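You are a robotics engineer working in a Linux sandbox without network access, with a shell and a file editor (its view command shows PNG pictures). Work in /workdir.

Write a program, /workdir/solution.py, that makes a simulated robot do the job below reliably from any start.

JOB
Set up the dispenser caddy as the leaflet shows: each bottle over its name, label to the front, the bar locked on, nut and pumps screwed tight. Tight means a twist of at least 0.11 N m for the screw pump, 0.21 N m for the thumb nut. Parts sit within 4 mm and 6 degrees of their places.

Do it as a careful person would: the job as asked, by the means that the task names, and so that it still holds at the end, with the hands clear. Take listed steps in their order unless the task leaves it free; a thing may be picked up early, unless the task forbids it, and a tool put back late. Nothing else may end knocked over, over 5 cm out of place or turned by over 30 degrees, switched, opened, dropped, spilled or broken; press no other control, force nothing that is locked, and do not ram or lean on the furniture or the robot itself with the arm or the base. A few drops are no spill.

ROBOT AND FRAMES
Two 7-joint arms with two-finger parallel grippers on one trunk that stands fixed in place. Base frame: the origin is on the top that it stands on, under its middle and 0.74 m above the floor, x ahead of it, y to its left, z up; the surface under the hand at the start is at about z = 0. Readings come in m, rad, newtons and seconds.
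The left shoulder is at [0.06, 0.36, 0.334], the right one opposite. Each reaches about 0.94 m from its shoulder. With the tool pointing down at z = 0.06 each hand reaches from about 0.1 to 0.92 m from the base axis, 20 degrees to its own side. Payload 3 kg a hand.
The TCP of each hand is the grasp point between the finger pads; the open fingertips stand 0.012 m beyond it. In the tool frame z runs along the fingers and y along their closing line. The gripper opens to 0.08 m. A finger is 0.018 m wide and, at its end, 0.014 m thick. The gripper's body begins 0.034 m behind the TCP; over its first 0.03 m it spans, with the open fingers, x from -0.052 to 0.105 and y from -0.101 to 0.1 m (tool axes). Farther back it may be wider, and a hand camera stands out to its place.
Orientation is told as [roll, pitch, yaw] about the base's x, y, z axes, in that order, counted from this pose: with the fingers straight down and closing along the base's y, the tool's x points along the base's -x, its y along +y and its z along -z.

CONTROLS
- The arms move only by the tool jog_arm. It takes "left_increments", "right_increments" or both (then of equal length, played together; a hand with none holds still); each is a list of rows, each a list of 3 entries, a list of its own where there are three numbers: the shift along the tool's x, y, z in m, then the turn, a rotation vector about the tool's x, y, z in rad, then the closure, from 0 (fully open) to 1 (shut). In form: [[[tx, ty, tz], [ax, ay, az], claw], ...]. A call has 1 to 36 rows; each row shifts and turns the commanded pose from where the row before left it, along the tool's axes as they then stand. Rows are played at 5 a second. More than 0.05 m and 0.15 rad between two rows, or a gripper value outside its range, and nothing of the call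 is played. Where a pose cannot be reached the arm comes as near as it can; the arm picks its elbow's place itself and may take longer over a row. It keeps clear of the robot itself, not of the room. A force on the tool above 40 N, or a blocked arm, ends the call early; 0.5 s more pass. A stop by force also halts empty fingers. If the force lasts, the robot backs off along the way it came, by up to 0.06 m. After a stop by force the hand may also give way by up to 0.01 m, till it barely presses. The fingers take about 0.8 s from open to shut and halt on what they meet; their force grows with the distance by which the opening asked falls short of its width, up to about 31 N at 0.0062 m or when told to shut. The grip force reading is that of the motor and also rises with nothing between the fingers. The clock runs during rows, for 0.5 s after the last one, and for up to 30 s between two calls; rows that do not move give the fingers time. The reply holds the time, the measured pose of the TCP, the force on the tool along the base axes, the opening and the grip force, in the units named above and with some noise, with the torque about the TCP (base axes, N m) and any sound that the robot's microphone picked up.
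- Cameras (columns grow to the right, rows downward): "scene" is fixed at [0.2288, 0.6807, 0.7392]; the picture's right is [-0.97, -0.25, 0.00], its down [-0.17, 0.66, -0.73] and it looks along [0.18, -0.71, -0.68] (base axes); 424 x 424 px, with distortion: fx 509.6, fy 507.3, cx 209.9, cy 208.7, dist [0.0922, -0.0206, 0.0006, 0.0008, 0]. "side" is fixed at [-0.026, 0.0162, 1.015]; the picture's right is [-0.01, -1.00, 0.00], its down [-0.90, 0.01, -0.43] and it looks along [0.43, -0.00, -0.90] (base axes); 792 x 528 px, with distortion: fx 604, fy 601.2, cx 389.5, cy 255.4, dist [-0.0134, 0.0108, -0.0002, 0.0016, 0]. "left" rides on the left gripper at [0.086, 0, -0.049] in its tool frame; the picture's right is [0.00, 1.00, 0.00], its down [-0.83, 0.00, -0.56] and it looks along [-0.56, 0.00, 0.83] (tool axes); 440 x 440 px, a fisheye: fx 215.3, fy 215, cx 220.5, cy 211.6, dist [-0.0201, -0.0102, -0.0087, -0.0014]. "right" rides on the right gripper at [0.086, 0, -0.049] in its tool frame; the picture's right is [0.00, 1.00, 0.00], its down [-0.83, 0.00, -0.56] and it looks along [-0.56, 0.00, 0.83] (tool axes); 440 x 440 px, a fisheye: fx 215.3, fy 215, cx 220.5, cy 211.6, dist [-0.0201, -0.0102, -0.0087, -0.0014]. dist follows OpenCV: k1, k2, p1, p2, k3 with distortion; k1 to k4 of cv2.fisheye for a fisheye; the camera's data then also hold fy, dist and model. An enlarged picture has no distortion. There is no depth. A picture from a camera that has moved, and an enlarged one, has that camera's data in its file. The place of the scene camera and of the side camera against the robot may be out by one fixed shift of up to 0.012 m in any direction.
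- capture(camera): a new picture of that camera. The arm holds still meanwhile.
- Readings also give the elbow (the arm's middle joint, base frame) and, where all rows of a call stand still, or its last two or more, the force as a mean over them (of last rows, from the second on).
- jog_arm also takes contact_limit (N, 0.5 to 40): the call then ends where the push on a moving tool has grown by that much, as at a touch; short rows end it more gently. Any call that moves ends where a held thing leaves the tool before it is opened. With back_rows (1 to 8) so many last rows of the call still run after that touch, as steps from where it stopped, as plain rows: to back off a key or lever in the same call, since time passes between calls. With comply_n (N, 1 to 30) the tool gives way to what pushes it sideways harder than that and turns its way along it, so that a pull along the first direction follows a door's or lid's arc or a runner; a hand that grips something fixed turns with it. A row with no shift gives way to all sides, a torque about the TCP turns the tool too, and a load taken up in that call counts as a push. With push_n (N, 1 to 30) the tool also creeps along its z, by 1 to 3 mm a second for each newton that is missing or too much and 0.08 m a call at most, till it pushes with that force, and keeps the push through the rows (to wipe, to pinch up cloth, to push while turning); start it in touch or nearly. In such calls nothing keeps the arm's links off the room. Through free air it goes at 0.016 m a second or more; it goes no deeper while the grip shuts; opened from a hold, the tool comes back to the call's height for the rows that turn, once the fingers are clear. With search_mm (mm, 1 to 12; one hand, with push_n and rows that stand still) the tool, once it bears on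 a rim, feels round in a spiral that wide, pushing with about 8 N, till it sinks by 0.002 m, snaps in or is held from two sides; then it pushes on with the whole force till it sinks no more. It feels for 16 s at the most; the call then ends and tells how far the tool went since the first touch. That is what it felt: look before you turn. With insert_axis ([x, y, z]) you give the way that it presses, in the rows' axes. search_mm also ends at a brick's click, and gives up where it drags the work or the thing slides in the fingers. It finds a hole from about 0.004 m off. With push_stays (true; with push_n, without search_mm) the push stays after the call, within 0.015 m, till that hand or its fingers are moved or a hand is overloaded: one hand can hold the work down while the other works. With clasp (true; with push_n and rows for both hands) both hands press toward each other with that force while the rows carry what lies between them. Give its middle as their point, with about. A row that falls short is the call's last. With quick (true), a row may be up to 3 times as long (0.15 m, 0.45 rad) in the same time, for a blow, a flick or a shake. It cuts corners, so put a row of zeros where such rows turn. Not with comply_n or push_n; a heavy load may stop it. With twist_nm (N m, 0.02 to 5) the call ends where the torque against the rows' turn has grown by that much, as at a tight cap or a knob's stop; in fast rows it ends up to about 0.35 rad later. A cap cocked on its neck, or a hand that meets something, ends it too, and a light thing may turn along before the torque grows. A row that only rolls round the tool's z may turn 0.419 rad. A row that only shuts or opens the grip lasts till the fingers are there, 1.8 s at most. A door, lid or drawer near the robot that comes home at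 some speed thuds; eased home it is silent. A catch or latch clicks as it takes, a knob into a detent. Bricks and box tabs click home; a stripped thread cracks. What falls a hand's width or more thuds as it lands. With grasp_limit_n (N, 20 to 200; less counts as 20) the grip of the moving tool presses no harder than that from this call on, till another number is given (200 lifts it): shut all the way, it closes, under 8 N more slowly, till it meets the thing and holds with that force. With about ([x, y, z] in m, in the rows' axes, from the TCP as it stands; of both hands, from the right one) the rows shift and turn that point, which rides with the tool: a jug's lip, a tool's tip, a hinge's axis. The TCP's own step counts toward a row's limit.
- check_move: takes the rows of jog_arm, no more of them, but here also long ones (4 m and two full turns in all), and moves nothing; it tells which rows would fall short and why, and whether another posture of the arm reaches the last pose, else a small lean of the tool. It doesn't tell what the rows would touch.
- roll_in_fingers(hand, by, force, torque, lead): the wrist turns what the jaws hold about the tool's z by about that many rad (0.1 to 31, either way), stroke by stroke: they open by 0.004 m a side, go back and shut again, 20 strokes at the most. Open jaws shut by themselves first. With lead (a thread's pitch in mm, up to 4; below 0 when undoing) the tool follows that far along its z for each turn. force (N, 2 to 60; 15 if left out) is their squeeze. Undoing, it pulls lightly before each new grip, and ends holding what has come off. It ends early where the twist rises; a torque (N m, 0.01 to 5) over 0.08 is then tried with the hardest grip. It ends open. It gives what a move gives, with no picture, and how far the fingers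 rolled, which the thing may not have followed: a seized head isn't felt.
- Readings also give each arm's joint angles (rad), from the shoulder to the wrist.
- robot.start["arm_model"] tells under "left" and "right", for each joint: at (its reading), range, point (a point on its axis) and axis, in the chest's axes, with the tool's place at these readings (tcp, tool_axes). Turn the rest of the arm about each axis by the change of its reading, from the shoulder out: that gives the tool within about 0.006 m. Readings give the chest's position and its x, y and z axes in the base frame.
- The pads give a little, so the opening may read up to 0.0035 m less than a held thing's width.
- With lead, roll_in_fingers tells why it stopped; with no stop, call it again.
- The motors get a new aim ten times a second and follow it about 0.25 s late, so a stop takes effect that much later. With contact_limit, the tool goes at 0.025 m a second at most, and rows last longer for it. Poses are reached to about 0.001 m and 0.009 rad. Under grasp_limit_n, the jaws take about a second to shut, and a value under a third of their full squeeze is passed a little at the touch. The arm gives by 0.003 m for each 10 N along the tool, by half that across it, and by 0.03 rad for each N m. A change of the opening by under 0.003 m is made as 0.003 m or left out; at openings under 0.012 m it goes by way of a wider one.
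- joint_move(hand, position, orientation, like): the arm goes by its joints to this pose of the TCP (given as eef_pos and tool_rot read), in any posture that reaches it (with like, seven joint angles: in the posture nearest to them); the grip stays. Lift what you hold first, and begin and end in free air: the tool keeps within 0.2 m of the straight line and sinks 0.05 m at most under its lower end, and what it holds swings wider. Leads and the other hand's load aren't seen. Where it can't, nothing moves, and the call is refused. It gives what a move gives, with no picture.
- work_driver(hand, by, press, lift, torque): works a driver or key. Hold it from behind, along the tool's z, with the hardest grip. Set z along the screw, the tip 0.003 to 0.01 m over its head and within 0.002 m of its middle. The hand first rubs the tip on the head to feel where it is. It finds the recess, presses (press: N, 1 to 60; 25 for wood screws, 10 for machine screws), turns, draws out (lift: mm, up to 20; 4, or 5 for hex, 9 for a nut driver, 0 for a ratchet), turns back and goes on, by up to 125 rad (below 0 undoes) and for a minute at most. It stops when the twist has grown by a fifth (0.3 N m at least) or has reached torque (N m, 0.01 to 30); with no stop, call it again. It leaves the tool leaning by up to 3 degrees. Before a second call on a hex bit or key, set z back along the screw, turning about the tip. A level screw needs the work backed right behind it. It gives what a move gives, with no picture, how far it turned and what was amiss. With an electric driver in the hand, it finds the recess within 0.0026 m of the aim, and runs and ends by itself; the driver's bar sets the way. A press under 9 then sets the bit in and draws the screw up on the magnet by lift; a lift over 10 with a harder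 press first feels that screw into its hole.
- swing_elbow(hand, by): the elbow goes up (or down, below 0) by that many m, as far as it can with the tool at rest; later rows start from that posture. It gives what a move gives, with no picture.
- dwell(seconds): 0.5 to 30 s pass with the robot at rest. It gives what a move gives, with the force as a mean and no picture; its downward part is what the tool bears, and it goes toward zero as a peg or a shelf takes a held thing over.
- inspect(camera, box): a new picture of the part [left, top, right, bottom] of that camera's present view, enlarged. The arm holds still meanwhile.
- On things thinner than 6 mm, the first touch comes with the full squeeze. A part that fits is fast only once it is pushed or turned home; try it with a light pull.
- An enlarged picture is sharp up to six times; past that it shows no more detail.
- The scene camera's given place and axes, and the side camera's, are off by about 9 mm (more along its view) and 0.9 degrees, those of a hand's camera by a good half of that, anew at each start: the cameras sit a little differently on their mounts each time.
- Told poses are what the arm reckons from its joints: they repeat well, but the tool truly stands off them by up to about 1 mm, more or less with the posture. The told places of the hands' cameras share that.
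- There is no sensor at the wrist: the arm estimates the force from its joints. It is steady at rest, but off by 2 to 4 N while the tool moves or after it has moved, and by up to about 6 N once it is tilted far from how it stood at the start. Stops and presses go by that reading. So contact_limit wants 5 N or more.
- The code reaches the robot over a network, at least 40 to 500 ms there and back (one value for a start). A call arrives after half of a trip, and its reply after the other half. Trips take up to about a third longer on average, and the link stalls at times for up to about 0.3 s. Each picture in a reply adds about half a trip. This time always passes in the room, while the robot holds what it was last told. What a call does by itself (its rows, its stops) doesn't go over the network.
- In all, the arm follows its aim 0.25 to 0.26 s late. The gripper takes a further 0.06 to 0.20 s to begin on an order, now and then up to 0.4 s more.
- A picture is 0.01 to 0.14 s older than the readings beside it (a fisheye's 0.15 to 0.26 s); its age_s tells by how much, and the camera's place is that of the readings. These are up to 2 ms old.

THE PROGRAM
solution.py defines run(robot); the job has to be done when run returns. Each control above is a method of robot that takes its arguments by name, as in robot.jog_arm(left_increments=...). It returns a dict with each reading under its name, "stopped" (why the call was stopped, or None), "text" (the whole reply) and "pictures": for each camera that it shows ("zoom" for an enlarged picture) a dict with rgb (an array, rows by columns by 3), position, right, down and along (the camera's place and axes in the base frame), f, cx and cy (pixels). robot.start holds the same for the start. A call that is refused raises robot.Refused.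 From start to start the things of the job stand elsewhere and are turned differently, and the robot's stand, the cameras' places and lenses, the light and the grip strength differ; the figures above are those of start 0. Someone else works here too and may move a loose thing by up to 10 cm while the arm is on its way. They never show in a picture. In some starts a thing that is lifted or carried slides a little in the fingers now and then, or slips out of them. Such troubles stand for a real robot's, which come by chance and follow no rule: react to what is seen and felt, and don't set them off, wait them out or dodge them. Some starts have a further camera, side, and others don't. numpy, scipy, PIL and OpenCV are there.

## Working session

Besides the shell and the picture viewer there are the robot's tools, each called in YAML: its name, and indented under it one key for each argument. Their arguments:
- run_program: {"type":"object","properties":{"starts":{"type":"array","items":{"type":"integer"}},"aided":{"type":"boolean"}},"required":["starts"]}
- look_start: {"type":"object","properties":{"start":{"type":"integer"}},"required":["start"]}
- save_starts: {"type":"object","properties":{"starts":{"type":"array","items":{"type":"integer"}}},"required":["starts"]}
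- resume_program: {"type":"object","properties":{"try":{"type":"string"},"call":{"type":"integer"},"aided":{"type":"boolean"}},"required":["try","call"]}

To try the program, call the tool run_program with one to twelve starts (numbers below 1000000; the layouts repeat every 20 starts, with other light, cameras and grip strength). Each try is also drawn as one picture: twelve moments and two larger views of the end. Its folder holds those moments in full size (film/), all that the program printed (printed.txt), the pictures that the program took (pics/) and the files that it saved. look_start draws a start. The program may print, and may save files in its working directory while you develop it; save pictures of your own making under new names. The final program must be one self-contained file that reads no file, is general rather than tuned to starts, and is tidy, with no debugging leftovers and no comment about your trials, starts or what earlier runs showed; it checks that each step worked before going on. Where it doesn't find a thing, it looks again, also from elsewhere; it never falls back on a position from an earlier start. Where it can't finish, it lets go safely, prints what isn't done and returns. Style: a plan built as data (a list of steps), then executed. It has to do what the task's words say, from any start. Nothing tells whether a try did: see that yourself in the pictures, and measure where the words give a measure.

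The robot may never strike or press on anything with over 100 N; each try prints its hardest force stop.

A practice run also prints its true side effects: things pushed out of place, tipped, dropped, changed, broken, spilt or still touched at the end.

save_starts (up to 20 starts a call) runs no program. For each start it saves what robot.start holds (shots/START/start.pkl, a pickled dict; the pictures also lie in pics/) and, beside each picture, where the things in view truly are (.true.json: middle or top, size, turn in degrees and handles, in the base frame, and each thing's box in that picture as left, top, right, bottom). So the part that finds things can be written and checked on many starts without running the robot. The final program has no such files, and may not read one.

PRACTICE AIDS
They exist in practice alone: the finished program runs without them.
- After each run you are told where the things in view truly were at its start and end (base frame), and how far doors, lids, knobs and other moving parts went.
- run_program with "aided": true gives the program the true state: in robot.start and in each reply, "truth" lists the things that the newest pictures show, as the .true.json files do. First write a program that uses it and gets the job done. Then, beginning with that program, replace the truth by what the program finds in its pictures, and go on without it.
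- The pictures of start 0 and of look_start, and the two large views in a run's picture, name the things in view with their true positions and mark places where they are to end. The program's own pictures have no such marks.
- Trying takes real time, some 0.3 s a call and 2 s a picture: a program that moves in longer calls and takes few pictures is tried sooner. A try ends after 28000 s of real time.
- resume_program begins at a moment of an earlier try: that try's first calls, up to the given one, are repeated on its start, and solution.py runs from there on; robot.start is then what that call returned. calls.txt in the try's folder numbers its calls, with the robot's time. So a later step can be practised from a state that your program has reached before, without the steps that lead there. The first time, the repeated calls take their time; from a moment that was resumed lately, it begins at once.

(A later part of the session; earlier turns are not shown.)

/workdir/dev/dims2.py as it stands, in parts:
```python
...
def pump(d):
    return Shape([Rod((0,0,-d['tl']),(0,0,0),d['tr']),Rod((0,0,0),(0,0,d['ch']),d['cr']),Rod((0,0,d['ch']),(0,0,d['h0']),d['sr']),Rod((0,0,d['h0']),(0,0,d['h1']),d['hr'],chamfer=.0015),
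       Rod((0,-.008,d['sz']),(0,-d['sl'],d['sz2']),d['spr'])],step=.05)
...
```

run_program:
  starts: [79,67,80,84,87,90,94,97,100,104,107,110]
  aided: true

```text
start 79: the program ran to its end; ended at 2460 s after 1205 calls; force stops 0; side effects: none; picture: runs/049_start79/film.png
truly, at the start (base frame, m): dispenser caddy middle [0.35, -0.019, 0.059], turned -111.0 degrees; shampoo bottle middle [0.265, 0.422, 0.056], turned 102.0 degrees; conditioner bottle middle [0.158, 0.201, 0.056], turned -71.0 degrees; body wash bottle middle [0.393, 0.194, 0.056], turned -122.0 degrees; locking bar middle [0.165, -0.014, 0.015], turned -61.0 degrees; screw pump middle [0.327, -0.256, 0.076], turned -83.0 degrees; screw pump middle [0.344, -0.319, 0.076], turned -75.0 degrees; screw pump middle [0.371, -0.416, 0.011], turned 63.0 degrees; thumb nut middle [0.211, -0.263, 0.011], turned -102.0 degrees; leaflet middle [0.572, 0.0, 0.133], turned -90.0 degrees; pump stand middle [0.353, -0.316, 0.047], turned -75.0 degrees
truly, at the end (base frame, m): dispenser caddy middle [0.319, -0.076, 0.059], turned -111.0 degrees; shampoo bottle middle [0.354, 0.014, 0.064], turned -111.0 degrees; conditioner bottle middle [0.328, -0.052, 0.064], turned -111.0 degrees; body wash bottle middle [0.303, -0.116, 0.064], turned -110.0 degrees; locking bar middle [0.319, -0.079, 0.101], turned -111.0 degrees; screw pump middle [0.327, -0.256, 0.076], turned -83.0 degrees; screw pump middle [0.344, -0.319, 0.076], turned -75.0 degrees; screw pump middle [0.371, -0.416, 0.011], turned 63.0 degrees; thumb nut middle [0.211, -0.263, 0.011], turned -102.0 degrees
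56 trouble: the views of the right camera do not agree
563 trouble: there is no way to take the nut and put it down
681 trouble: there is no way to take the nut and put it down
739 trouble: there is no way to take the nut and put it down
856 trouble: there is no way to take the nut and put it down
963 trouble: there is no way to take the nut and put it down
1081 trouble: there is no way to take the nut and put it down
1204 trouble: there is no way to take the nut and put it down
1205 NOT DONE: screw the nut tight
1205 NOT DONE: screw a pump tight on the shampoo
1205 NOT DONE: screw a pump tight on the conditioner
1205 NOT DONE: screw a pump tight on the body wash
1205 NOT DONE: check the finished caddy

start 67: the program ran to its end; ended at 1954 s after 1227 calls; force stops 0; side effects: none; picture: runs/049_start67/film.png
truly, at the start (base frame, m): dispenser caddy middle [0.34, -0.055, 0.059], turned -82.0 degrees; shampoo bottle middle [0.271, 0.279, 0.056], turned -65.0 degrees; conditioner bottle middle [0.122, 0.123, 0.056], turned -106.0 degrees; body wash bottle middle [0.215, 0.12, 0.056], turned 3.0 degrees; locking bar middle [0.133, -0.106, 0.015], turned -118.0 degrees; screw pump middle [0.256, -0.292, 0.076], turned -98.0 degrees; screw pump middle [0.256, -0.357, 0.076], turned -90.0 degrees; screw pump middle [0.24, -0.51, 0.011], turned -125.0 degrees; thumb nut middle [0.241, -0.218, 0.011], turned -72.0 degrees; leaflet middle [0.529, -0.035, 0.133], turned -94.0 degrees; pump stand middle [0.265, -0.357, 0.047], turned -90.0 degrees
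truly, at the end (base frame, m): dispenser caddy middle [0.34, -0.056, 0.059], turned -82.0 degrees; shampoo bottle middle [0.327, 0.039, 0.064], turned -85.0 degrees; conditioner bottle middle [0.336, -0.03, 0.064], turned -85.0 degrees; body wash bottle middle [0.346, -0.099, 0.064], turned -85.0 degrees; locking bar middle [0.341, -0.059, 0.101], turned -82.0 degrees; screw pump middle [0.318, 0.038, 0.09], turned -81.0 degrees; screw pump middle [0.327, -0.031, 0.09], turned -82.0 degrees; screw pump middle [0.337, -0.1, 0.09], turned -86.0 degrees; thumb nut middle [0.355, -0.167, 0.115], turned -141.0 degrees

start 80: the program ran to its end; ended at 3323 s after 1622 calls; force stops 0; side effects: none; picture: runs/049_start80/film.png
truly, at the start (base frame, m): dispenser caddy middle [0.432, 0.071, 0.059], turned -83.0 degrees; shampoo bottle middle [0.422, 0.335, 0.056], turned 16.0 degrees; conditioner bottle middle [0.237, 0.285, 0.056], turned -98.0 degrees; body wash bottle middle [0.419, 0.258, 0.056], turned -114.0 degrees; locking bar middle [0.302, 0.086, 0.015], turned -88.0 degrees; screw pump middle [0.405, -0.15, 0.021], turned 19.0 degrees; screw pump middle [0.428, -0.246, 0.076], turned -84.0 degrees; screw pump middle [0.457, -0.35, 0.011], turned 69.0 degrees; thumb nut middle [0.253, -0.116, 0.011], turned -94.0 degrees; leaflet middle [0.617, 0.033, 0.133], turned -91.0 degrees; pump stand middle [0.437, -0.245, 0.047], turned -84.0 degrees; bar rest middle [0.303, 0.08, 0.006], turned -88.0 degrees
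truly, at the end (base frame, m): dispenser caddy middle [0.432, 0.07, 0.059], turned -83.0 degrees; shampoo bottle middle [0.42, 0.165, 0.064], turned -85.0 degrees; conditioner bottle middle [0.428, 0.095, 0.064], turned -85.0 degrees; body wash bottle middle [0.437, 0.026, 0.064], turned -85.0 degrees; locking bar middle [0.432, 0.066, 0.101], turned -83.0 degrees; screw pump middle [0.428, 0.025, 0.09], turned -83.0 degrees; screw pump middle [0.411, 0.164, 0.09], turned -82.0 degrees; screw pump middle [0.419, 0.094, 0.09], turned -83.0 degrees; thumb nut middle [0.446, -0.041, 0.115], turned 116.0 degrees
399 trouble: the nut has slipped
451 trouble: the nut has slipped
515 trouble: the nut has slipped
1203 trouble: the pump stand is not where it was

start 84: the program ran to its end; ended at 2726 s after 1494 calls; force stops 0; side effects: none; picture: runs/049_start84/film.png
truly, at the start (base frame, m): dispenser caddy middle [0.327, 0.064, 0.059], turned -77.0 degrees; shampoo bottle middle [0.223, 0.414, 0.056], turned -128.0 degrees; conditioner bottle middle [0.262, 0.285, 0.056], turned -91.0 degrees; body wash bottle middle [0.342, 0.247, 0.056], turned -95.0 degrees; locking bar middle [0.18, 0.123, 0.015], turned -85.0 degrees; screw pump middle [0.353, -0.143, 0.076], turned -84.0 degrees; screw pump middle [0.369, -0.206, 0.076], turned -76.0 degrees; screw pump middle [0.41, -0.356, 0.011], turned -95.0 degrees; thumb nut middle [0.225, -0.077, 0.011], turned -9.0 degrees; leaflet middle [0.515, 0.129, 0.133], turned -88.0 degrees; pump stand middle [0.378, -0.204, 0.047], turned -76.0 degrees
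truly, at the end (base frame, m): dispenser caddy middle [0.326, 0.062, 0.059], turned -78.0 degrees; shampoo bottle middle [0.306, 0.156, 0.064], turned -80.0 degrees; conditioner bottle middle [0.321, 0.087, 0.064], turned -80.0 degrees; body wash bottle middle [0.336, 0.019, 0.064], turned -80.0 degrees; locking bar middle [0.327, 0.059, 0.101], turned -77.0 degrees; screw pump middle [0.297, 0.154, 0.09], turned -78.0 degrees; screw pump middle [0.312, 0.086, 0.09], turned -82.0 degrees; screw pump middle [0.327, 0.017, 0.09], turned -78.0 degrees; thumb nut middle [0.351, -0.047, 0.115], turned 89.0 degrees
376 trouble: the bar is not where it was

start 87: the program ran to its end; ended at 3090 s after 1700 calls; force stops 0; side effects: none; picture: runs/049_start87/film.png
truly, at the start (base frame, m): dispenser caddy middle [0.34, -0.054, 0.059], turned -82.0 degrees; shampoo bottle middle [0.271, 0.279, 0.056], turned -65.0 degrees; conditioner bottle middle [0.122, 0.123, 0.056], turned -106.0 degrees; body wash bottle middle [0.215, 0.12, 0.056], turned 3.0 degrees; locking bar middle [0.133, -0.106, 0.015], turned -118.0 degrees; screw pump middle [0.256, -0.292, 0.076], turned -98.0 degrees; screw pump middle [0.256, -0.357, 0.076], turned -90.0 degrees; screw pump middle [0.24, -0.51, 0.011], turned -125.0 degrees; thumb nut middle [0.241, -0.218, 0.011], turned -72.0 degrees; leaflet middle [0.529, -0.035, 0.133], turned -94.0 degrees; pump stand middle [0.265, -0.357, 0.047], turned -90.0 degrees
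truly, at the end (base frame, m): dispenser caddy middle [0.34, -0.055, 0.059], turned -82.0 degrees; shampoo bottle middle [0.327, 0.04, 0.064], turned -85.0 degrees; conditioner bottle middle [0.336, -0.029, 0.064], turned -85.0 degrees; body wash bottle middle [0.346, -0.099, 0.064], turned -85.0 degrees; locking bar middle [0.34, -0.058, 0.101], turned -82.0 degrees; screw pump middle [0.318, 0.039, 0.09], turned -82.0 degrees; screw pump middle [0.336, -0.1, 0.09], turned -84.0 degrees; screw pump middle [0.327, -0.031, 0.09], turned -80.0 degrees; thumb nut middle [0.354, -0.166, 0.115], turned -130.0 degrees
382 trouble: the bar has slipped
435 trouble: the bar has slipped
1106 trouble: the right arm was stopped: stopped in row 10 (right hand): the force on the tool changed by as much as was asked; the commanded pose now lies on the row's line, as far along as the tool got
1132 trouble: the right arm was stopped: stopped in row 12 (right hand): the force on the tool changed by as much as was asked; the commanded pose now lies on the row's line, as far along as the tool got
1156 trouble: the right arm was stopped: stopped in row 12 (right hand): the force on the tool changed by as much as was asked; the commanded pose now lies on the row's line, as far along as the tool got
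1180 trouble: the right arm was stopped: stopped in row 12 (right hand): the force on the tool changed by as much as was asked; the commanded pose now lies on the row's line, as far along as the tool got
1204 trouble: the right arm was stopped: stopped in row 12 (right hand): the force on the tool changed by as much as was asked; the commanded pose now lies on the row's line, as far along as the tool got
1228 trouble: the right arm was stopped: stopped in row 12 (right hand): the force on the tool changed by as much as was asked; the commanded pose now lies on the row's line, as far along as the tool got
1232 trouble: the pump has slipped

start 90: the program ran to its end; ended at 2262 s after 1382 calls; force stops 0; side effects: none; picture: runs/049_start90/film.png
truly, at the start (base frame, m): dispenser caddy middle [0.362, 0.131, 0.059], turned 121.0 degrees; shampoo bottle middle [0.247, 0.591, 0.056], turned 124.0 degrees; conditioner bottle middle [0.246, 0.361, 0.056], turned -87.0 degrees; body wash bottle middle [0.408, 0.308, 0.056], turned -174.0 degrees; locking bar middle [0.166, 0.164, 0.015], turned -77.0 degrees; screw pump middle [0.317, -0.083, 0.076], turned -77.0 degrees; screw pump middle [0.34, -0.144, 0.076], turned -69.0 degrees; screw pump middle [0.388, -0.264, 0.011], turned 66.0 degrees; thumb nut middle [0.213, -0.015, 0.011], turned -70.0 degrees; leaflet middle [0.587, 0.228, 0.133], turned -87.0 degrees; pump stand middle [0.348, -0.14, 0.047], turned -69.0 degrees
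truly, at the end (base frame, m): dispenser caddy middle [0.362, 0.131, 0.059], turned 121.0 degrees; shampoo bottle middle [0.411, 0.049, 0.064], turned 119.0 degrees; conditioner bottle middle [0.375, 0.109, 0.064], turned 119.0 degrees; body wash bottle middle [0.339, 0.169, 0.064], turned 119.0 degrees; locking bar middle [0.36, 0.133, 0.101], turned 121.0 degrees; screw pump middle [0.383, 0.113, 0.09], turned 121.0 degrees; screw pump middle [0.419, 0.053, 0.09], turned 122.0 degrees; screw pump middle [0.347, 0.174, 0.09], turned 121.0 degrees; thumb nut middle [0.304, 0.227, 0.115], turned -118.0 degrees

start 94: the program ran to its end; ended at 1932 s after 1237 calls; force stops 0; side effects: none; picture: runs/049_start94/film.png
truly, at the start (base frame, m): dispenser caddy middle [0.385, 0.04, 0.059], turned -87.0 degrees; shampoo bottle middle [0.404, 0.334, 0.056], turned 159.0 degrees; conditioner bottle middle [0.312, 0.241, 0.056], turned -94.0 degrees; body wash bottle middle [0.461, 0.234, 0.056], turned 137.0 degrees; locking bar middle [0.246, 0.017, 0.015], turned -105.0 degrees; screw pump middle [0.389, -0.214, 0.076], turned -86.0 degrees; screw pump middle [0.403, -0.277, 0.076], turned -78.0 degrees; screw pump middle [0.443, -0.376, 0.013], turned 108.0 degrees; thumb nut middle [0.261, -0.146, 0.011], turned -90.0 degrees; pump stand middle [0.412, -0.276, 0.047], turned -78.0 degrees; leaflet middle [0.627, 0.096, 0.133], turned -85.0 degrees
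truly, at the end (base frame, m): dispenser caddy middle [0.385, 0.039, 0.059], turned -87.0 degrees; shampoo bottle middle [0.38, 0.135, 0.064], turned -89.0 degrees; conditioner bottle middle [0.384, 0.065, 0.064], turned -89.0 degrees; body wash bottle middle [0.388, -0.005, 0.064], turned -89.0 degrees; locking bar middle [0.386, 0.036, 0.101], turned -87.0 degrees; screw pump middle [0.371, 0.135, 0.09], turned -90.0 degrees; screw pump middle [0.375, 0.065, 0.09], turned -87.0 degrees; screw pump middle [0.379, -0.005, 0.09], turned -86.0 degrees; thumb nut middle [0.391, -0.073, 0.115], turned 22.0 degrees

start 97: the program ran to its end; ended at 2085 s after 1331 calls; force stops 0; side effects: none; picture: runs/049_start97/film.png
truly, at the start (base frame, m): dispenser caddy middle [0.393, 0.112, 0.059], turned -109.0 degrees; shampoo bottle middle [0.226, 0.433, 0.056], turned 112.0 degrees; conditioner bottle middle [0.219, 0.324, 0.056], turned -34.0 degrees; body wash bottle middle [0.38, 0.308, 0.056], turned -57.0 degrees; locking bar middle [0.216, 0.104, 0.015], turned -87.0 degrees; screw pump middle [0.395, -0.114, 0.075], turned 164.0 degrees; screw pump middle [0.367, -0.218, 0.076], turned -99.0 degrees; screw pump middle [0.351, -0.34, 0.011], turned 14.0 degrees; thumb nut middle [0.267, -0.09, 0.011], turned 177.0 degrees; pump stand middle [0.376, -0.22, 0.047], turned -99.0 degrees; leaflet middle [0.634, 0.069, 0.133], turned -84.0 degrees
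truly, at the end (base frame, m): dispenser caddy middle [0.394, 0.116, 0.059], turned -110.0 degrees; shampoo bottle middle [0.427, 0.206, 0.064], turned -111.0 degrees; conditioner bottle middle [0.403, 0.14, 0.064], turned -112.0 degrees; body wash bottle middle [0.38, 0.074, 0.064], turned -112.0 degrees; locking bar middle [0.394, 0.113, 0.101], turned -109.0 degrees; screw pump middle [0.394, 0.143, 0.09], turned -109.0 degrees; screw pump middle [0.418, 0.209, 0.09], turned -109.0 degrees; screw pump middle [0.371, 0.078, 0.09], turned -114.0 degrees; thumb nut middle [0.357, 0.01, 0.115], turned 133.0 degrees

start 100: the program ran to its end; ended at 1280 s after 723 calls; force stops 0; side effects: none; picture: runs/049_start100/film.png
truly, at the start (base frame, m): dispenser caddy middle [0.432, 0.071, 0.059], turned -83.0 degrees; shampoo bottle middle [0.422, 0.335, 0.056], turned 16.0 degrees; conditioner bottle middle [0.237, 0.285, 0.056], turned -98.0 degrees; body wash bottle middle [0.419, 0.258, 0.056], turned -114.0 degrees; locking bar middle [0.302, 0.086, 0.015], turned -88.0 degrees; screw pump middle [0.405, -0.15, 0.021], turned 19.0 degrees; screw pump middle [0.428, -0.246, 0.076], turned -84.0 degrees; screw pump middle [0.457, -0.35, 0.011], turned 69.0 degrees; thumb nut middle [0.253, -0.116, 0.011], turned -94.0 degrees; pump stand middle [0.437, -0.245, 0.047], turned -84.0 degrees; leaflet middle [0.617, 0.033, 0.133], turned -91.0 degrees
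truly, at the end (base frame, m): dispenser caddy middle [0.432, 0.071, 0.059], turned -83.0 degrees; shampoo bottle middle [0.419, 0.167, 0.064], turned -83.0 degrees; conditioner bottle middle [0.429, 0.098, 0.064], turned -83.0 degrees; body wash bottle middle [0.525, 0.106, 0.059], turned -73.0 degrees; locking bar middle [0.302, 0.086, 0.015], turned -88.0 degrees; screw pump middle [0.405, -0.15, 0.021], turned 19.0 degrees; screw pump middle [0.428, -0.246, 0.076], turned -84.0 degrees; screw pump middle [0.457, -0.35, 0.011], turned 69.0 degrees; thumb nut middle [0.253, -0.116, 0.011], turned -94.0 degrees
327 trouble: the right arm was stopped: stopped (right hand): the held thing left the tool; the commanded pose is now the measured one
381 trouble: the left arm was stopped: stopped in row 18 (left hand): the force on the tool changed by as much as was asked; the commanded pose now lies on the row's line, as far along as the tool got
406 trouble: the left arm was stopped: stopped in row 17 (left hand): the force on the tool changed by as much as was asked; the commanded pose now lies on the row's line, as far along as the tool got
408 trouble: the body wash bottle has slipped
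460 trouble: the conditioner bottle has slipped
501 trouble: the body wash bottle or the caddy is not where it was
639 trouble: there is no way to take the body wash bottle and put it down
679 trouble: there is no way to take the body wash bottle and put it down
720 trouble: the body wash bottle or the caddy is not where it was
723 NOT DONE: stand the body wash over its name, label to the front
723 NOT DONE: lay the bar over the necks and the stud
723 NOT DONE: screw the nut tight
723 NOT DONE: screw a pump tight on the shampoo
723 NOT DONE: screw a pump tight on the conditioner
723 NOT DONE: screw a pump tight on the body wash
723 NOT DONE: check the finished caddy

start 104: the program ran to its end; ended at 2402 s after 1402 calls; force stops 0; side effects: none; picture: runs/049_start104/film.png
truly, at the start (base frame, m): dispenser caddy middle [0.327, 0.064, 0.059], turned -77.0 degrees; shampoo bottle middle [0.223, 0.414, 0.056], turned -128.0 degrees; conditioner bottle middle [0.262, 0.285, 0.056], turned -91.0 degrees; body wash bottle middle [0.342, 0.247, 0.056], turned -95.0 degrees; locking bar middle [0.18, 0.123, 0.015], turned -85.0 degrees; screw pump middle [0.353, -0.143, 0.076], turned -84.0 degrees; screw pump middle [0.369, -0.206, 0.076], turned -76.0 degrees; screw pump middle [0.41, -0.356, 0.011], turned -95.0 degrees; thumb nut middle [0.225, -0.077, 0.011], turned -9.0 degrees; leaflet middle [0.515, 0.129, 0.133], turned -88.0 degrees; pump stand middle [0.378, -0.204, 0.047], turned -76.0 degrees
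truly, at the end (base frame, m): dispenser caddy middle [0.327, 0.064, 0.059], turned -77.0 degrees; shampoo bottle middle [0.306, 0.157, 0.064], turned -79.0 degrees; conditioner bottle middle [0.321, 0.089, 0.064], turned -79.0 degrees; body wash bottle middle [0.337, 0.021, 0.064], turned -79.0 degrees; locking bar middle [0.328, 0.061, 0.101], turned -78.0 degrees; screw pump middle [0.312, 0.087, 0.09], turned -78.0 degrees; screw pump middle [0.297, 0.156, 0.09], turned -78.0 degrees; screw pump middle [0.328, 0.018, 0.09], turned -74.0 degrees; thumb nut middle [0.352, -0.045, 0.115], turned 135.0 degrees

start 107: the program ran to its end; ended at 1888 s after 1226 calls; force stops 0; side effects: none; picture: runs/049_start107/film.png
truly, at the start (base frame, m): dispenser caddy middle [0.34, -0.054, 0.059], turned -82.0 degrees; shampoo bottle middle [0.271, 0.279, 0.056], turned -65.0 degrees; conditioner bottle middle [0.122, 0.123, 0.056], turned -106.0 degrees; body wash bottle middle [0.215, 0.12, 0.056], turned 3.0 degrees; locking bar middle [0.133, -0.106, 0.015], turned -118.0 degrees; screw pump middle [0.256, -0.292, 0.076], turned -98.0 degrees; screw pump middle [0.256, -0.357, 0.076], turned -90.0 degrees; screw pump middle [0.24, -0.51, 0.011], turned -125.0 degrees; thumb nut middle [0.241, -0.218, 0.011], turned -72.0 degrees; leaflet middle [0.529, -0.035, 0.133], turned -94.0 degrees; pump stand middle [0.265, -0.357, 0.047], turned -90.0 degrees
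truly, at the end (base frame, m): dispenser caddy middle [0.341, -0.056, 0.059], turned -82.0 degrees; shampoo bottle middle [0.328, 0.039, 0.064], turned -84.0 degrees; conditioner bottle middle [0.337, -0.03, 0.064], turned -84.0 degrees; body wash bottle middle [0.347, -0.1, 0.064], turned -84.0 degrees; locking bar middle [0.342, -0.06, 0.101], turned -82.0 degrees; screw pump middle [0.319, 0.037, 0.09], turned -82.0 degrees; screw pump middle [0.328, -0.032, 0.09], turned -82.0 degrees; screw pump middle [0.338, -0.101, 0.09], turned -82.0 degrees; thumb nut middle [0.357, -0.167, 0.115], turned 127.0 degrees

start 110: the program ran to its end; ended at 2613 s after 1326 calls; force stops 0; side effects: none; picture: runs/049_start110/film.png
truly, at the start (base frame, m): dispenser caddy middle [0.362, 0.131, 0.059], turned 121.0 degrees; shampoo bottle middle [0.247, 0.591, 0.056], turned 124.0 degrees; conditioner bottle middle [0.246, 0.361, 0.056], turned -87.0 degrees; body wash bottle middle [0.408, 0.308, 0.056], turned -174.0 degrees; locking bar middle [0.166, 0.164, 0.015], turned -77.0 degrees; screw pump middle [0.317, -0.083, 0.076], turned -77.0 degrees; screw pump middle [0.34, -0.144, 0.076], turned -69.0 degrees; screw pump middle [0.388, -0.264, 0.011], turned 66.0 degrees; thumb nut middle [0.213, -0.015, 0.011], turned -70.0 degrees; leaflet middle [0.587, 0.228, 0.133], turned -87.0 degrees; pump stand middle [0.348, -0.14, 0.047], turned -69.0 degrees
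truly, at the end (base frame, m): dispenser caddy middle [0.362, 0.131, 0.059], turned 121.0 degrees; shampoo bottle middle [0.411, 0.049, 0.064], turned 119.0 degrees; conditioner bottle middle [0.375, 0.109, 0.064], turned 118.0 degrees; body wash bottle middle [0.34, 0.169, 0.064], turned 118.0 degrees; locking bar middle [0.361, 0.134, 0.101], turned 121.0 degrees; screw pump middle [0.383, 0.114, 0.09], turned 120.0 degrees; screw pump middle [0.419, 0.054, 0.09], turned 121.0 degrees; screw pump middle [0.347, 0.174, 0.09], turned 121.0 degrees; thumb nut middle [0.305, 0.228, 0.115], turned 79.0 degrees
```

```bash
cd /workdir
awk '$0 ~ /^\[ *(29[0-9]|3[0-9][0-9]|4[0-9][0-9]|50[0-9]) /' runs/049_start100/log.txt | cut -c1-210
```

```text
[ 291   459 1107]  locate conditioner bottle v2 s0.8 m0.88 o0.73 sc116 [ 518.3 -502.6    0.1] y45 t0.3 err[-0.6 -0.3  0.1] dy0 T0
[ 291   459 1107]  label True [None, 37.0, None, None, 1.0, None, 1.4, None] [ 518.3 -502.6    0.1] y45 t0.3 err[-0.6 -0.3  0.1] dy0 T0
[ 294   459 1112] PICK conditioner bottle right spot[ 0.   0.  94.5] z[ 0.  0. -1.] x[-0. -1.  0.] out [ 0.  0. 30.]
[ 300   467 1118]  refit conditioner bottle s0.7 m0.81 o0.68 d [-0.2 -0.2  0. ] [0.  0.  0.5] [ 518.1 -502.7    0.1] y46 t0.3 err[-0.8 -0.4  0.1] dy1 T0
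[ 314   492 1149]  refit conditioner bottle s0.1 m0.90 o0.75 d [ 1.  -0.6 -5.5] [-0.1  0.4  0. ] [429.7  96.6 131.9] y-83 t0.4 err[ 1.  -0.2 -1.1] dy0 T0
[ 314   492 1150]  refit caddy s0.6 m0.76 o0.83 d [-0.   0.1  0. ] [0.  0.  0.1] [431.6  71.4  -0. ] y-82 t0.0 err[-0.4  0.4  1. ] dy1 T0
[ 318   499 1157]  refit conditioner bottle s0.3 m0.89 o0.81 d [-0.2 -0.2  0.2] [-0.  -0.1 -0.4] [427.2  97.3  34.6] y-83 t0.3 err[ 0.4  0.5 -0.4] dy-0 T0
[ 318   499 1157]  refit caddy s0.3 m0.65 o0.81 d [0.3 0.1 0. ] [ 0.   0.  -0.1] [431.9  71.5  -0. ] y-83 t0.0 err[-0.1  0.5  1. ] dy0 T0
[ 322   510 1171] SET conditioner bottle True z -0.4 on caddy
[ 327   516 1181]    > joint_move r [0.362, 0.0364, 0.2714] [0.8, 1.0, 0.3] heard: thud | stopped (right hand): the held thing left the tool; the commanded pose is now the measured one
[ 327   518 1181] ## trouble: the right arm was stopped: stopped (right hand): the held thing left the tool; the commanded pose is now the measured one
[ 346   543 1206]  confirm conditioner bottle False s-0.5 m0.21 o0.41 [429.   97.4   7.6] y-82 t0.1 err[-1.1 71.4 17.6] dy-2 T101
[ 346   543 1223]  locate conditioner bottle v4 s0.9 m0.91 o0.86 sc126 [374.9  14.1  57.8] y15 t101.7 err[-1.1 -2.4  0.5] dy95 T101
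[ 358   574 1245]  locate body wash bottle v2 s0.5 m0.89 o0.71 sc39 [420.  257.4  -0. ] y-23 t0.0 err[ 1.  -0.6 -0. ] dy91 T0
[ 358   574 1245]  label True [None, None, 1.0, None, None, 0.5, None, 32.6] [420.  257.4  -0. ] y-113 t0.0 err[ 1.  -0.6 -0. ] dy1 T0
[ 361   574 1250] PICK body wash bottle left spot[ 0.   0.  94.5] z[ 0.  0. -1.] x[-0. -1.  0.] out [ 0.  0. 30.]
[ 367   584 1256]  refit body wash bottle s0.8 m0.90 o0.75 d [-0.2  0.4  0. ] [ 0.  0. -1.] [419.8 257.9  -0. ] y-114 t0.0 err[ 0.8 -0.1 -0. ] dy0 T0
[ 380   603 1277]  refit body wash bottle s-0.0 m0.89 o0.68 d [-0.2 -0.3 -0.3] [0.1 0.1 0. ] [438.2  28.3 138.2] y-82 t0.4 err[ 0.2 -0.2  0.2] dy-0 T1
[ 380   603 1277]  refit caddy s0.6 m0.77 o0.81 d [-0.9 -0.4  0. ] [0.  0.  0.1] [431.6  70.6  -0. ] y-82 t0.0 err[-0.4 -0.4  1. ] dy1 T0
[ 381   603 1283]    > jog_arm l [0.4382, 0.0258, 0.1669] [0.9, 1.3, 2.2] stopped in row 18 (left hand): CONTACT
[ 381   608 1283] ## trouble: the left arm was stopped: stopped in row 18 (left hand): the force on the tool changed by as much as was asked; the commanded pose now lies on the row's line, as far along as the t
[ 405   647 1342]  refit body wash bottle s-0.0 m0.89 o0.74 d [-0.7 -0.5 -3.6] [-0.3  0.6 -0. ] [436.4  26.9 134.3] y-82 t0.7 err[0.1 0.2 0.3] dy-0 T0
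[ 405   647 1342]  refit caddy s0.6 m0.78 o0.81 d [-0.3 -0.   0. ] [0. 0. 0.] [431.3  70.6  -0. ] y-82 t0.0 err[-0.7 -0.4  1. ] dy1 T0
[ 406   647 1347]    > jog_arm l [0.4365, 0.0263, 0.1712] [-0.2, 0.1, 3.7] stopped in row 17 (left hand): CONTACT
[ 406   652 1347] ## trouble: the left arm was stopped: stopped in row 17 (left hand): the force on the tool changed by as much as was asked; the commanded pose now lies on the row's line, as far along as the t
[ 408   654 1355]    > jog_arm l [0.4368, 0.0265, 0.2451] [-0.6, 1.0, 1.4] stopped in row 16 (left hand): the held thing left the tool; the commanded pose is now the measured one
[ 408   657 1355] ## trouble: the body wash bottle has slipped
[ 426   681 1420]  locate body wash bottle v4 s0.6 m0.84 o0.48 sc41 [548.2 139.2  23. ] y-53 t90.0 err[-21.4  -0.7 -36. ] dy20 T31
[ 437   707 1442]  confirm body wash bottle False s0.3 m0.77 o0.30 [548.2 139.2  23. ] y-53 t90.0 err[-21.4  -0.7 -36. ] dy20 T31
[ 437   707 1444]  locate conditioner bottle v2 s0.9 m0.94 o0.67 sc134 [376.5  16.3  57.8] y-80 t101.7 err[ 0.5 -0.2  0.5] dy1 T101
[ 437   707 1452]  locate body wash bottle v2 s0.5 m0.79 o0.41 sc19 [570.4 107.5  23. ] y-84 t90.0 err[-10.3  -4.1 -36. ] dy-11 T31
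[ 437   707 1452]  label True [44.3, 35.9, 2.4, None, None, None, None, 1.9] [376.5  16.3  57.8] y-80 t101.7 err[ 0.5 -0.2  0.5] dy1 T101
[ 443   728 1481] PICK conditioner bottle left spot[ 0.  0. 20.] z[0.   0.97 0.26] x[-0.   -0.26  0.97] out [ 0.  0. 40.]
[ 452   743 1491]  refit conditioner bottle s0.9 m0.89 o0.80 d [0.3 0.4 0. ] [-0.  -0.  -0.5] [376.8  16.7  57.8] y-80 t101.7 err[ 0.9 -0.3  0.5] dy1 T101
[ 460   754 1502]    > jog_arm l [0.3956, 0.0191, 0.1875] [-1.1, 0.3, 1.0] stopped in row 4 (left hand): the held thing left the tool; the commanded pose is now the measured one
[ 460   756 1502] ## trouble: the conditioner bottle has slipped
[ 479   780 1535]  locate conditioner bottle v4 s0.9 m0.91 o0.81 sc134 [331.6   0.8  22.2] y103 t68.6 err[-1.7 -2.1  0.6] dy-179 T68
[ 490   798 1559]  locate body wash bottle v2 s0.6 m0.81 o0.36 sc26 [570.5 101.4  23. ] y-87 t90.0 err[-10.4  -7.4 -36. ] dy-14 T31
[ 490   798 1559]  label False [None, None, None, None, None, None, None, None] [570.5 101.4  23. ] y-87 t90.0 err[-10.4  -7.4 -36. ] dy-14 T31
[ 495   810 1588]  locate body wash bottle v3 s0.6 m0.80 o0.37 sc35 [573.4 118.4  23. ] y-75 t90.0 err[ -5.7  -1.7 -36. ] dy-2 T31
[ 495   810 1588]  label False [None, None, None, None, None, None, None, None, None, None, None, None] [573.4 118.4  23. ] y-75 t90.0 err[ -5.7  -1.7 -36. ] dy-2 T31
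[ 501   829 1621]  locate body wash bottle v4 s0.6 m0.87 o0.30 sc57 [487.5  83.7  23. ] y139 t90.0 err[ -1.1  20.3 -36. ] dy-148 T31
[ 501   829 1621] ## trouble: the body wash bottle or the caddy is not where it was
```

View /workdir/runs/049_start100/film.png

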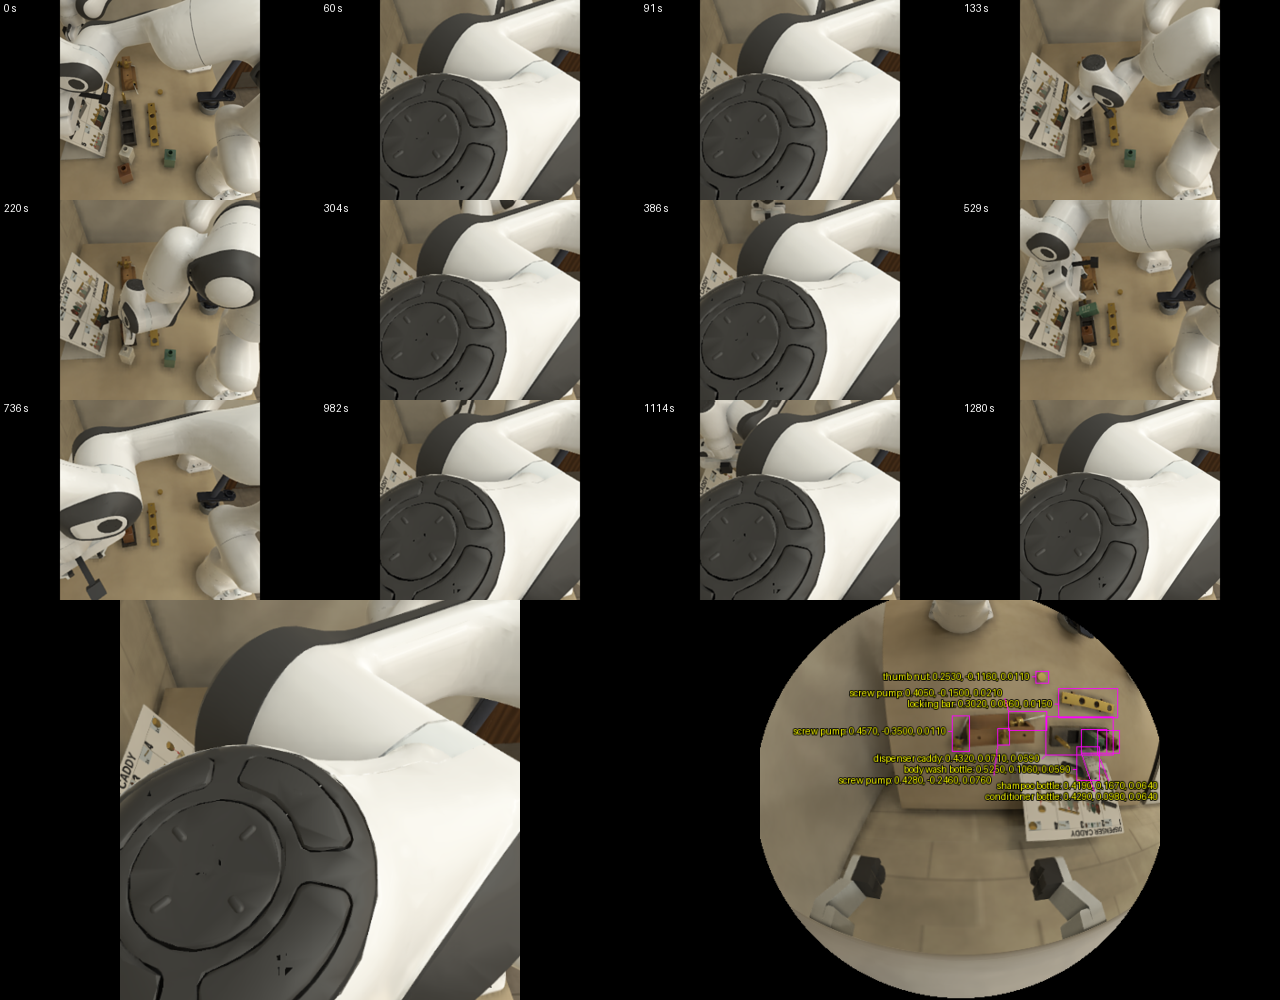

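```bash
cd /workdir/dev && cat calls.py | head -20; OMP_NUM_THREADS=1 python3 calls.py 049_start100 300 328 | cut -c1-220; awk '$0 ~ /^\[ *(1[0-9][0-9]|2[0-9][0-9]) /' ../runs/049_start100/log.txt | grep -v "refit\|label" | cut -c1-190
```

```text
import sys,numpy as np
from harness import records
np.set_printoptions(precision=4,suppress=True,linewidth=220)
run,a,b=sys.argv[1],int(sys.argv[2]),int(sys.argv[3])
for i,(n,k,r) in enumerate(records(f'../runs/{run}/calls.pkl')):
    if i>b: break
    if i>=a and n not in('check_move','inspect','capture'):
        h=k.get('hand') or ('left' if 'left_increments' in k else 'right' if 'right_increments' in k else h)
        rows=k.get(h+'_increments')
        print(i,n,h[0],len(rows) if rows else '',{x:y for x,y in k.items() if 'incr' not in x and x not in('like','position','orientation','hand')},r.get(h+'_eef_pos'),r.get(h+'_tool_rot'),'F',r.get(h+'_contact_force'),'T',r.get(h+'_wrist_torque'),'w',r.get(h+'_gripper_width'),r.get(h+'_finger_force'),(r.get('stopped') or '')[:40])
    elif n=='jog_arm': h='left' if 'left_increments' in k else 'right'
    elif 'hand' in k: h=k['hand']
301 jog_arm r 16 {'contact_limit': 12} [0.518, -0.5016, 0.0947] [0.0, -0.002, 2.36] F [-0.4, 1.0, 1.2] T [0.04, 0.1, -0.21] w 0.057 0.1 
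302 jog_arm r 2 {} [0.518, -0.5025, 0.0945] [0.007, 0.005, 2.369] F [-1.2, 0.9, 1.3] T [-0.02, -0.04, -0.29] w 0.057 0.1 
303 jog_arm r 2 {} [0.5192, -0.5016, 0.0944] [0.007, 0.005, 2.369] F [-1.8, 1.5, 1.1] T [0.02, -0.05, -0.22] w 0.057 0.0 
304 jog_arm r 1 {'grasp_limit_n': 200} [0.5192, -0.5016, 0.0944] [0.005, 0.006, 2.368] F [-1.9, 1.6, 1.2] T [0.05, -0.02, -0.22] w 0.0458 29.7 
305 dwell r  {'seconds': 0.6} [0.5192, -0.5016, 0.0944] [0.005, 0.006, 2.368] F [-1.7, 1.6, 1.3] T [0.03, -0.04, -0.24] w 0.0458 29.9 
306 jog_arm r 7 {'contact_limit': 14} [0.5186, -0.5014, 0.1252] [0.007, 0.005, 2.368] F [0.2, -0.2, -0.8] T [0.11, 0.2, -0.14] w 0.0458 30.4 
308 jog_arm r 13 {} [0.5183, -0.5026, 0.4391] [0.007, 0.003, 2.368] F [1.0, 0.3, 0.5] T [0.0, 0.32, -0.32] w 0.0458 30.5 
309 joint_move r  {} [0.5705, -0.2034, 0.4449] [-0.002, 0.004, 1.257] F [-0.3, -1.2, 0.0] T [0.3, 0.11, -0.1] w 0.0453 29.0 
310 joint_move r  {} [0.4282, 0.0961, 0.4402] [-0.002, 0.002, 0.138] F [-1.1, -0.1, -1.1] T [0.19, -0.03, -0.13] w 0.0453 28.8 
311 jog_arm r 9 {} [0.4287, 0.0963, 0.2315] [0.0, 0.002, 0.127] F [-0.6, 1.1, 1.0] T [0.06, 0.19, -0.26] w 0.0453 29.2 
312 dwell r  {'seconds': 0.6} [0.4285, 0.0962, 0.2318] [-0.002, 0.002, 0.129] F [-0.5, 1.0, 1.0] T [0.07, 0.19, -0.26] w 0.0453 29.2 
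315 jog_arm r 22 {'contact_limit': 10} [0.4263, 0.0971, 0.1341] [-0.002, 0.002, 0.129] F [-0.6, 0.8, -0.4] T [0.08, -0.02, -0.24] w 0.0453 28.9 
316 dwell r  {'seconds': 0.6} [0.4262, 0.0971, 0.1343] [-0.002, 0.002, 0.129] F [-0.7, 0.8, -0.5] T [0.07, -0.03, -0.23] w 0.0453 28.8 
319 jog_arm r 3 {'contact_limit': 10} [0.4272, 0.0967, 0.1335] [0.007, 0.0, 0.136] F [-0.6, 0.8, -0.1] T [-0.11, -0.01, -0.23] w 0.0453 28.6 
320 jog_arm r 2 {} [0.4274, 0.0967, 0.1336] [-0.002, -0.007, 0.145] F [-0.9, 1.5, -0.1] T [0.11, 0.01, -0.15] w 0.0453 28.7 
321 jog_arm r 2 {} [0.4264, 0.0968, 0.1333] [0.002, 0.002, 0.135] F [-0.4, 1.5, 0.7] T [-0.02, 0.07, 0.07] w 0.0453 28.4 
322 jog_arm r 29 {'contact_limit': 7} [0.4274, 0.0969, 0.1073] [0.0, -0.004, 0.143] F [-0.4, -2.9, 4.4] T [0.28, 0.23, -0.26] w 0.0453 28.3 
323 jog_arm r 1 {'grasp_limit_n': 200} [0.4274, 0.0969, 0.1073] [0.0, -0.002, 0.143] F [0.0, -1.3, 0.7] T [0.29, 0.1, -0.26] w 0.0453 28.8 
324 dwell r  {'seconds': 0.6} [0.4274, 0.0969, 0.1073] [0.0, -0.002, 0.143] F [-0.1, -1.3, 0.6] T [0.3, 0.1, -0.26] w 0.0453 28.9 
325 jog_arm r 14 {'contact_limit': 12} [0.4266, 0.0966, 0.175] [0.0, -0.004, 0.143] F [-0.4, -0.3, -0.6] T [0.12, 0.01, -0.1] w 0.0453 29.0 
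327 joint_move r  {} [0.362, 0.0364, 0.2714] [0.03, -0.105, 0.463] F [0.8, 1.0, 0.3] T [0.2, 0.38, -0.2] w 0.0359 0.1 stopped (right hand): the held thing lef
328 dwell r  {'seconds': 1} [0.3619, 0.0364, 0.2714] [0.03, -0.105, 0.463] F [0.6, 0.6, 0.3] T [0.23, 0.36, -0.2] w 0.0328 0.0 
[ 101   177  767]  locate shampoo bottle v2 s0.8 m0.88 o0.69 sc90 [422.7 335.    0. ] y-165 t0.0 err[0.7 0.  0. ] dy179 T0
[ 106   185  777]  locate shampoo bottle v3 s0.8 m0.88 o0.63 sc120 [422.6 334.7   0. ] y-75 t0.0 err[ 0.6 -0.3  0. ] dy-91 T0
[ 109   185  779] PICK shampoo bottle left spot[ 0.  0. 85.] z[ 0.    0.26 -0.97] x[0.   0.97 0.26] out [ 0.  0. 30.]
[ 137   225  843]    > jog_arm l [0.4201, 0.1672, 0.093] [-2.4, -0.7, 0.6] stopped in row 28 (left hand): CONTACT
[ 137   232  843] SET shampoo bottle True z -0.2 on caddy
[ 155   255  866]  locate shampoo bottle v2 s0.8 m0.90 o0.68 sc79 [419.5 167.    8. ] y-80 t0.0 err[ 0.5 -0.   0. ] dy3 T0
[ 167   272  882]  locate conditioner bottle v2 s0.8 m0.84 o0.68 sc69 [237.4 283.5  -0. ] y-95 t0.0 err[ 0.4 -1.5 -0. ] dy3 T0
[ 173   282  890] PICK conditioner bottle right spot[ 0.   2.5 94.2] z[-0.   -0.26 -0.97] x[-0.   -0.97  0.26] out [ 0.  0. 30.]
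[ 199   319  940] SET conditioner bottle False z 19.4 on caddy
[ 212   350  983] SET conditioner bottle True z -0.7 on ('table', array([ 0.52, -0.5 ,  0.  ]), np.float64(1.0))
[ 228   368 1008]  locate conditioner bottle v2 s0.8 m0.88 o0.75 sc119 [ 471.4 -501.2   23. ] y-85 t90.0 err[-0.4 -0.3  0. ] dy0 T90
[ 238   387 1023]  locate conditioner bottle v2 s0.8 m0.90 o0.75 sc128 [ 471.3 -501.2   23. ] y-40 t90.0 err[-0.5  0.   0. ] dy45 T90
[ 241   387 1034] PICK conditioner bottle right spot[ 0.  0. 85.] z[-0.   -0.87 -0.5 ] x[-0.   -0.5   0.87] out [ 0.  0. 40.]
[ 273   431 1089]    > jog_arm r [0.5178, -0.5022, 0.0842] [-0.4, -0.7, 0.0] stopped in row 28 (right hand): CONTACT
[ 273   437 1089] SET conditioner bottle True z 0.1 on ('table', array([ 0.52, -0.5 ,  0.  ]), np.float64(1.0))
[ 291   459 1107]  locate conditioner bottle v2 s0.8 m0.88 o0.73 sc116 [ 518.3 -502.6    0.1] y45 t0.3 err[-0.6 -0.3  0.1] dy0 T0
[ 294   459 1112] PICK conditioner bottle right spot[ 0.   0.  94.5] z[ 0.  0. -1.] x[-0. -1.  0.] out [ 0.  0. 30.]
```

```bash
cd /workdir && awk '$0 ~ /^\[ *(10[6-9][0-9]|11[0-4][0-9]|12[2-9][0-9]) /' runs/049_start87/log.txt | cut -c1-200; cd dev;  OMP_NUM_THREADS=1 python3 calls.py 049_start87 1098 1110 | cut -c1-220
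```

```text
[1068  1942 2671]  refit caddy s0.6 m0.77 o0.76 d [0. 0. 0.] [0.  0.  0.1] [339.9 -54.6   0. ] y-82 t0.0 err[-0.1  0.4  3.5] dy1 T0
[1068  1942 2672]  refit pump s0.5 m0.88 o0.70 d [-0.1  0.2  0.3] [0.  0.  1.8] [326.6  40.7 107.5] y-83 t0.0 err[ 0.   0.6 -1. ] dy-1 T0
[1068  1942 2672] ## done: screw a pump tight on the shampoo
[1084  1966 2695]  locate pump v2 s0.7 m0.81 o0.63 sc21 [ 266.1 -356.1   94. ] y-93 t0.0 err[ 1.4  1.3 -0.5] dy-3 T0
[1087  1966 2700] PICK pump right spot[ 0.   6.7 22.7] z[-0.   -0.71 -0.71] x[-0.   -0.71  0.71] out [  0.   0. 108.]
[1093  1982 2707]  refit pump s0.9 m0.93 o0.64 d [-0.4 -0.6  0. ] [0.  0.  1.5] [ 265.7 -356.7   94. ] y-91 t0.0 err[ 1.1  0.4 -0.5] dy-1 T0
[1105  2003 2728]  refit pump s0.5 m0.91 o0.68 d [ 0.4 -0.2 -0.6] [ 0.1 -0.8  4.3] [336.2 -29.4 221.1] y-75 t0.9 err[ 4.1  1.5 -0.5] dy1 T4
[1105  2003 2729]  refit caddy s0.7 m0.81 o0.80 d [ 0.3 -0.2  0. ] [ 0.   0.  -0.5] [340.2 -54.8   0. ] y-83 t0.0 err[ 0.2  0.2 15.5] dy0 T0
[1106  2003 2734]    > jog_arm r [0.3447, -0.0279, 0.2208] [1.9, 2.7, -0.8] stopped in row 10 (right hand): CONTACT
[1106  2007 2734] ## trouble: the right arm was stopped: stopped in row 10 (right hand): the force on the tool changed by as much as was asked; the commanded pose now lies on the row's line, as far al
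[1131  2047 2788]  refit pump s0.5 m0.89 o0.68 d [0.4 0.5 0.1] [-0.   0.1  0.3] [337.5 -29.2 222. ] y-80 t0.2 err[ 5.9  1.2 -0.4] dy0 T6
[1131  2047 2788]  refit caddy s0.7 m0.81 o0.81 d [-0.2  0.2  0. ] [ 0.  0. -0.] [340.  -54.5   0. ] y-83 t0.0 err[-0.   0.5 15.5] dy0 T0
[1132  2047 2793]    > jog_arm r [0.3437, -0.029, 0.2048] [0.5, 2.7, -1.1] stopped in row 12 (right hand): CONTACT
[1132  2052 2793] ## trouble: the right arm was stopped: stopped in row 12 (right hand): the force on the tool changed by as much as was asked; the commanded pose now lies on the row's line, as far al
[1227  2214 3002]  refit pump s0.4 m0.90 o0.64 d [ 0.3 -0.  -0.1] [0.  0.1 0.2] [337.2 -28.9 222.3] y-80 t0.1 err[ 7.7  0.6 -0.2] dy1 T8
[1227  2214 3003]  refit caddy s0.7 m0.82 o0.80 d [ 0. -0.  0.] [0. 0. 0.] [340.  -54.6   0. ] y-83 t0.0 err[-0.   0.4 15.5] dy0 T0
[1228  2214 3006]    > jog_arm r [0.3445, -0.0293, 0.2069] [1.4, 3.5, -1.8] stopped in row 12 (right hand): CONTACT
[1228  2219 3006] ## trouble: the right arm was stopped: stopped in row 12 (right hand): the force on the tool changed by as much as was asked; the commanded pose now lies on the row's line, as far al
[1232  2226 3015]    > joint_move r [0.3741, -0.3405, 0.5456] [0.2, 0.4, 0.5] heard: thud | stopped (right hand): the held thing left the tool; the commanded pose is now the measured one
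[1232  2227 3015] ## trouble: the pump has slipped
[1250  2253 3048]  locate pump v4 s0.6 m0.68 o0.81 sc10 [ 502.9 -608.7   14.5] y160 t90.0 err[-1.  -0.3  0.1] dy-0 T90
[1261  2280 3066]  locate pump v2 s0.7 m0.76 o0.71 sc28 [ 505.4 -608.3   14.5] y160 t90.0 err[ 1.6 -0.   0.1] dy0 T90
[1264  2280 3090] PICK pump right spot[ 0.  0. 16.] z[-0.92 -0.39  0.  ] x[-0. -0. -1.] out [ 0.  0. 40.]
[1271  2303 3096]  refit pump s0.6 m0.71 o0.79 d [-0.4 -0.3 -0. ] [ 0.   0.  -0.2] [ 505.  -608.6   14.5] y160 t90.0 err[ 1.1 -0.3  0.1] dy-0 T90
[1283  2322 3118]    > jog_arm r [0.443, -0.4225, 0.0143] [-1.2, 0.5, 0.0] stopped in row 28 (right hand): CONTACT
[1283  2328 3118] SET pump True z -0.2 on ('table', array([ 0.44, -0.44,  0.01]), np.float64(0.0))
[1298  2351 3140]  locate pump v2 s0.6 m0.73 o0.71 sc25 [ 443.7 -438.3   14.3] y180 t90.2 err[ 1.8  0.1 -0. ] dy-0 T90
1098 dwell r  {'seconds': 0.6} [0.2729, -0.3573, 0.1163] [0.0, 0.785, -0.014] F [0.1, 2.7, -0.4] T [0.1, 0.26, 0.27] w 0.0285 44.6 
1099 jog_arm r 22 {'contact_limit': 14} [0.2725, -0.3563, 0.2255] [0.002, 0.785, -0.014] F [0.1, 3.0, -3.9] T [0.06, 0.37, 0.12] w 0.0281 43.8 
1101 joint_move r  {} [0.2785, -0.2495, 0.2427] [-0.007, 0.764, 0.068] F [1.3, 2.2, -1.3] T [0.05, 0.36, 0.04] w 0.0281 44.3 
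1102 joint_move r  {} [0.3428, -0.028, 0.2438] [0.004, 0.784, 0.185] F [2.1, 0.5, -3.3] T [0.16, 0.61, 0.01] w 0.0281 44.2 
1103 dwell r  {'seconds': 0.6} [0.3429, -0.0284, 0.244] [0.004, 0.784, 0.185] F [2.2, 0.6, -3.2] T [0.17, 0.59, 0.01] w 0.0281 44.3 
1106 jog_arm r 21 {'contact_limit': 10} [0.3447, -0.0279, 0.2208] [-0.004, 0.797, 0.094] F [1.9, 2.7, -0.8] T [-0.09, 0.27, 0.29] w 0.0281 44.6 stopped in row 10 (right hand): the forc
1107 dwell r  {'seconds': 1} [0.3447, -0.0279, 0.2208] [-0.002, 0.799, 0.094] F [1.8, 2.7, -1.3] T [-0.09, 0.27, 0.28] w 0.0281 44.0 
1108 jog_arm r 7 {'contact_limit': 14} [0.344, -0.0287, 0.2507] [-0.002, 0.799, 0.094] F [-0.3, 2.2, -2.4] T [0.09, 0.34, 0.21] w 0.0281 43.5 
1109 joint_move r  {} [0.4182, -0.1895, 0.4209] [0.122, 0.389, 0.122] F [-1.1, 3.4, -2.7] T [-0.14, 0.03, -0.02] w 0.0281 43.5 
1110 joint_move r  {} [0.3602, -0.3599, 0.5597] [-0.002, 0.0, 0.002] F [-0.9, 0.1, -0.3] T [0.15, -0.21, -0.09] w 0.0281 43.8 
```

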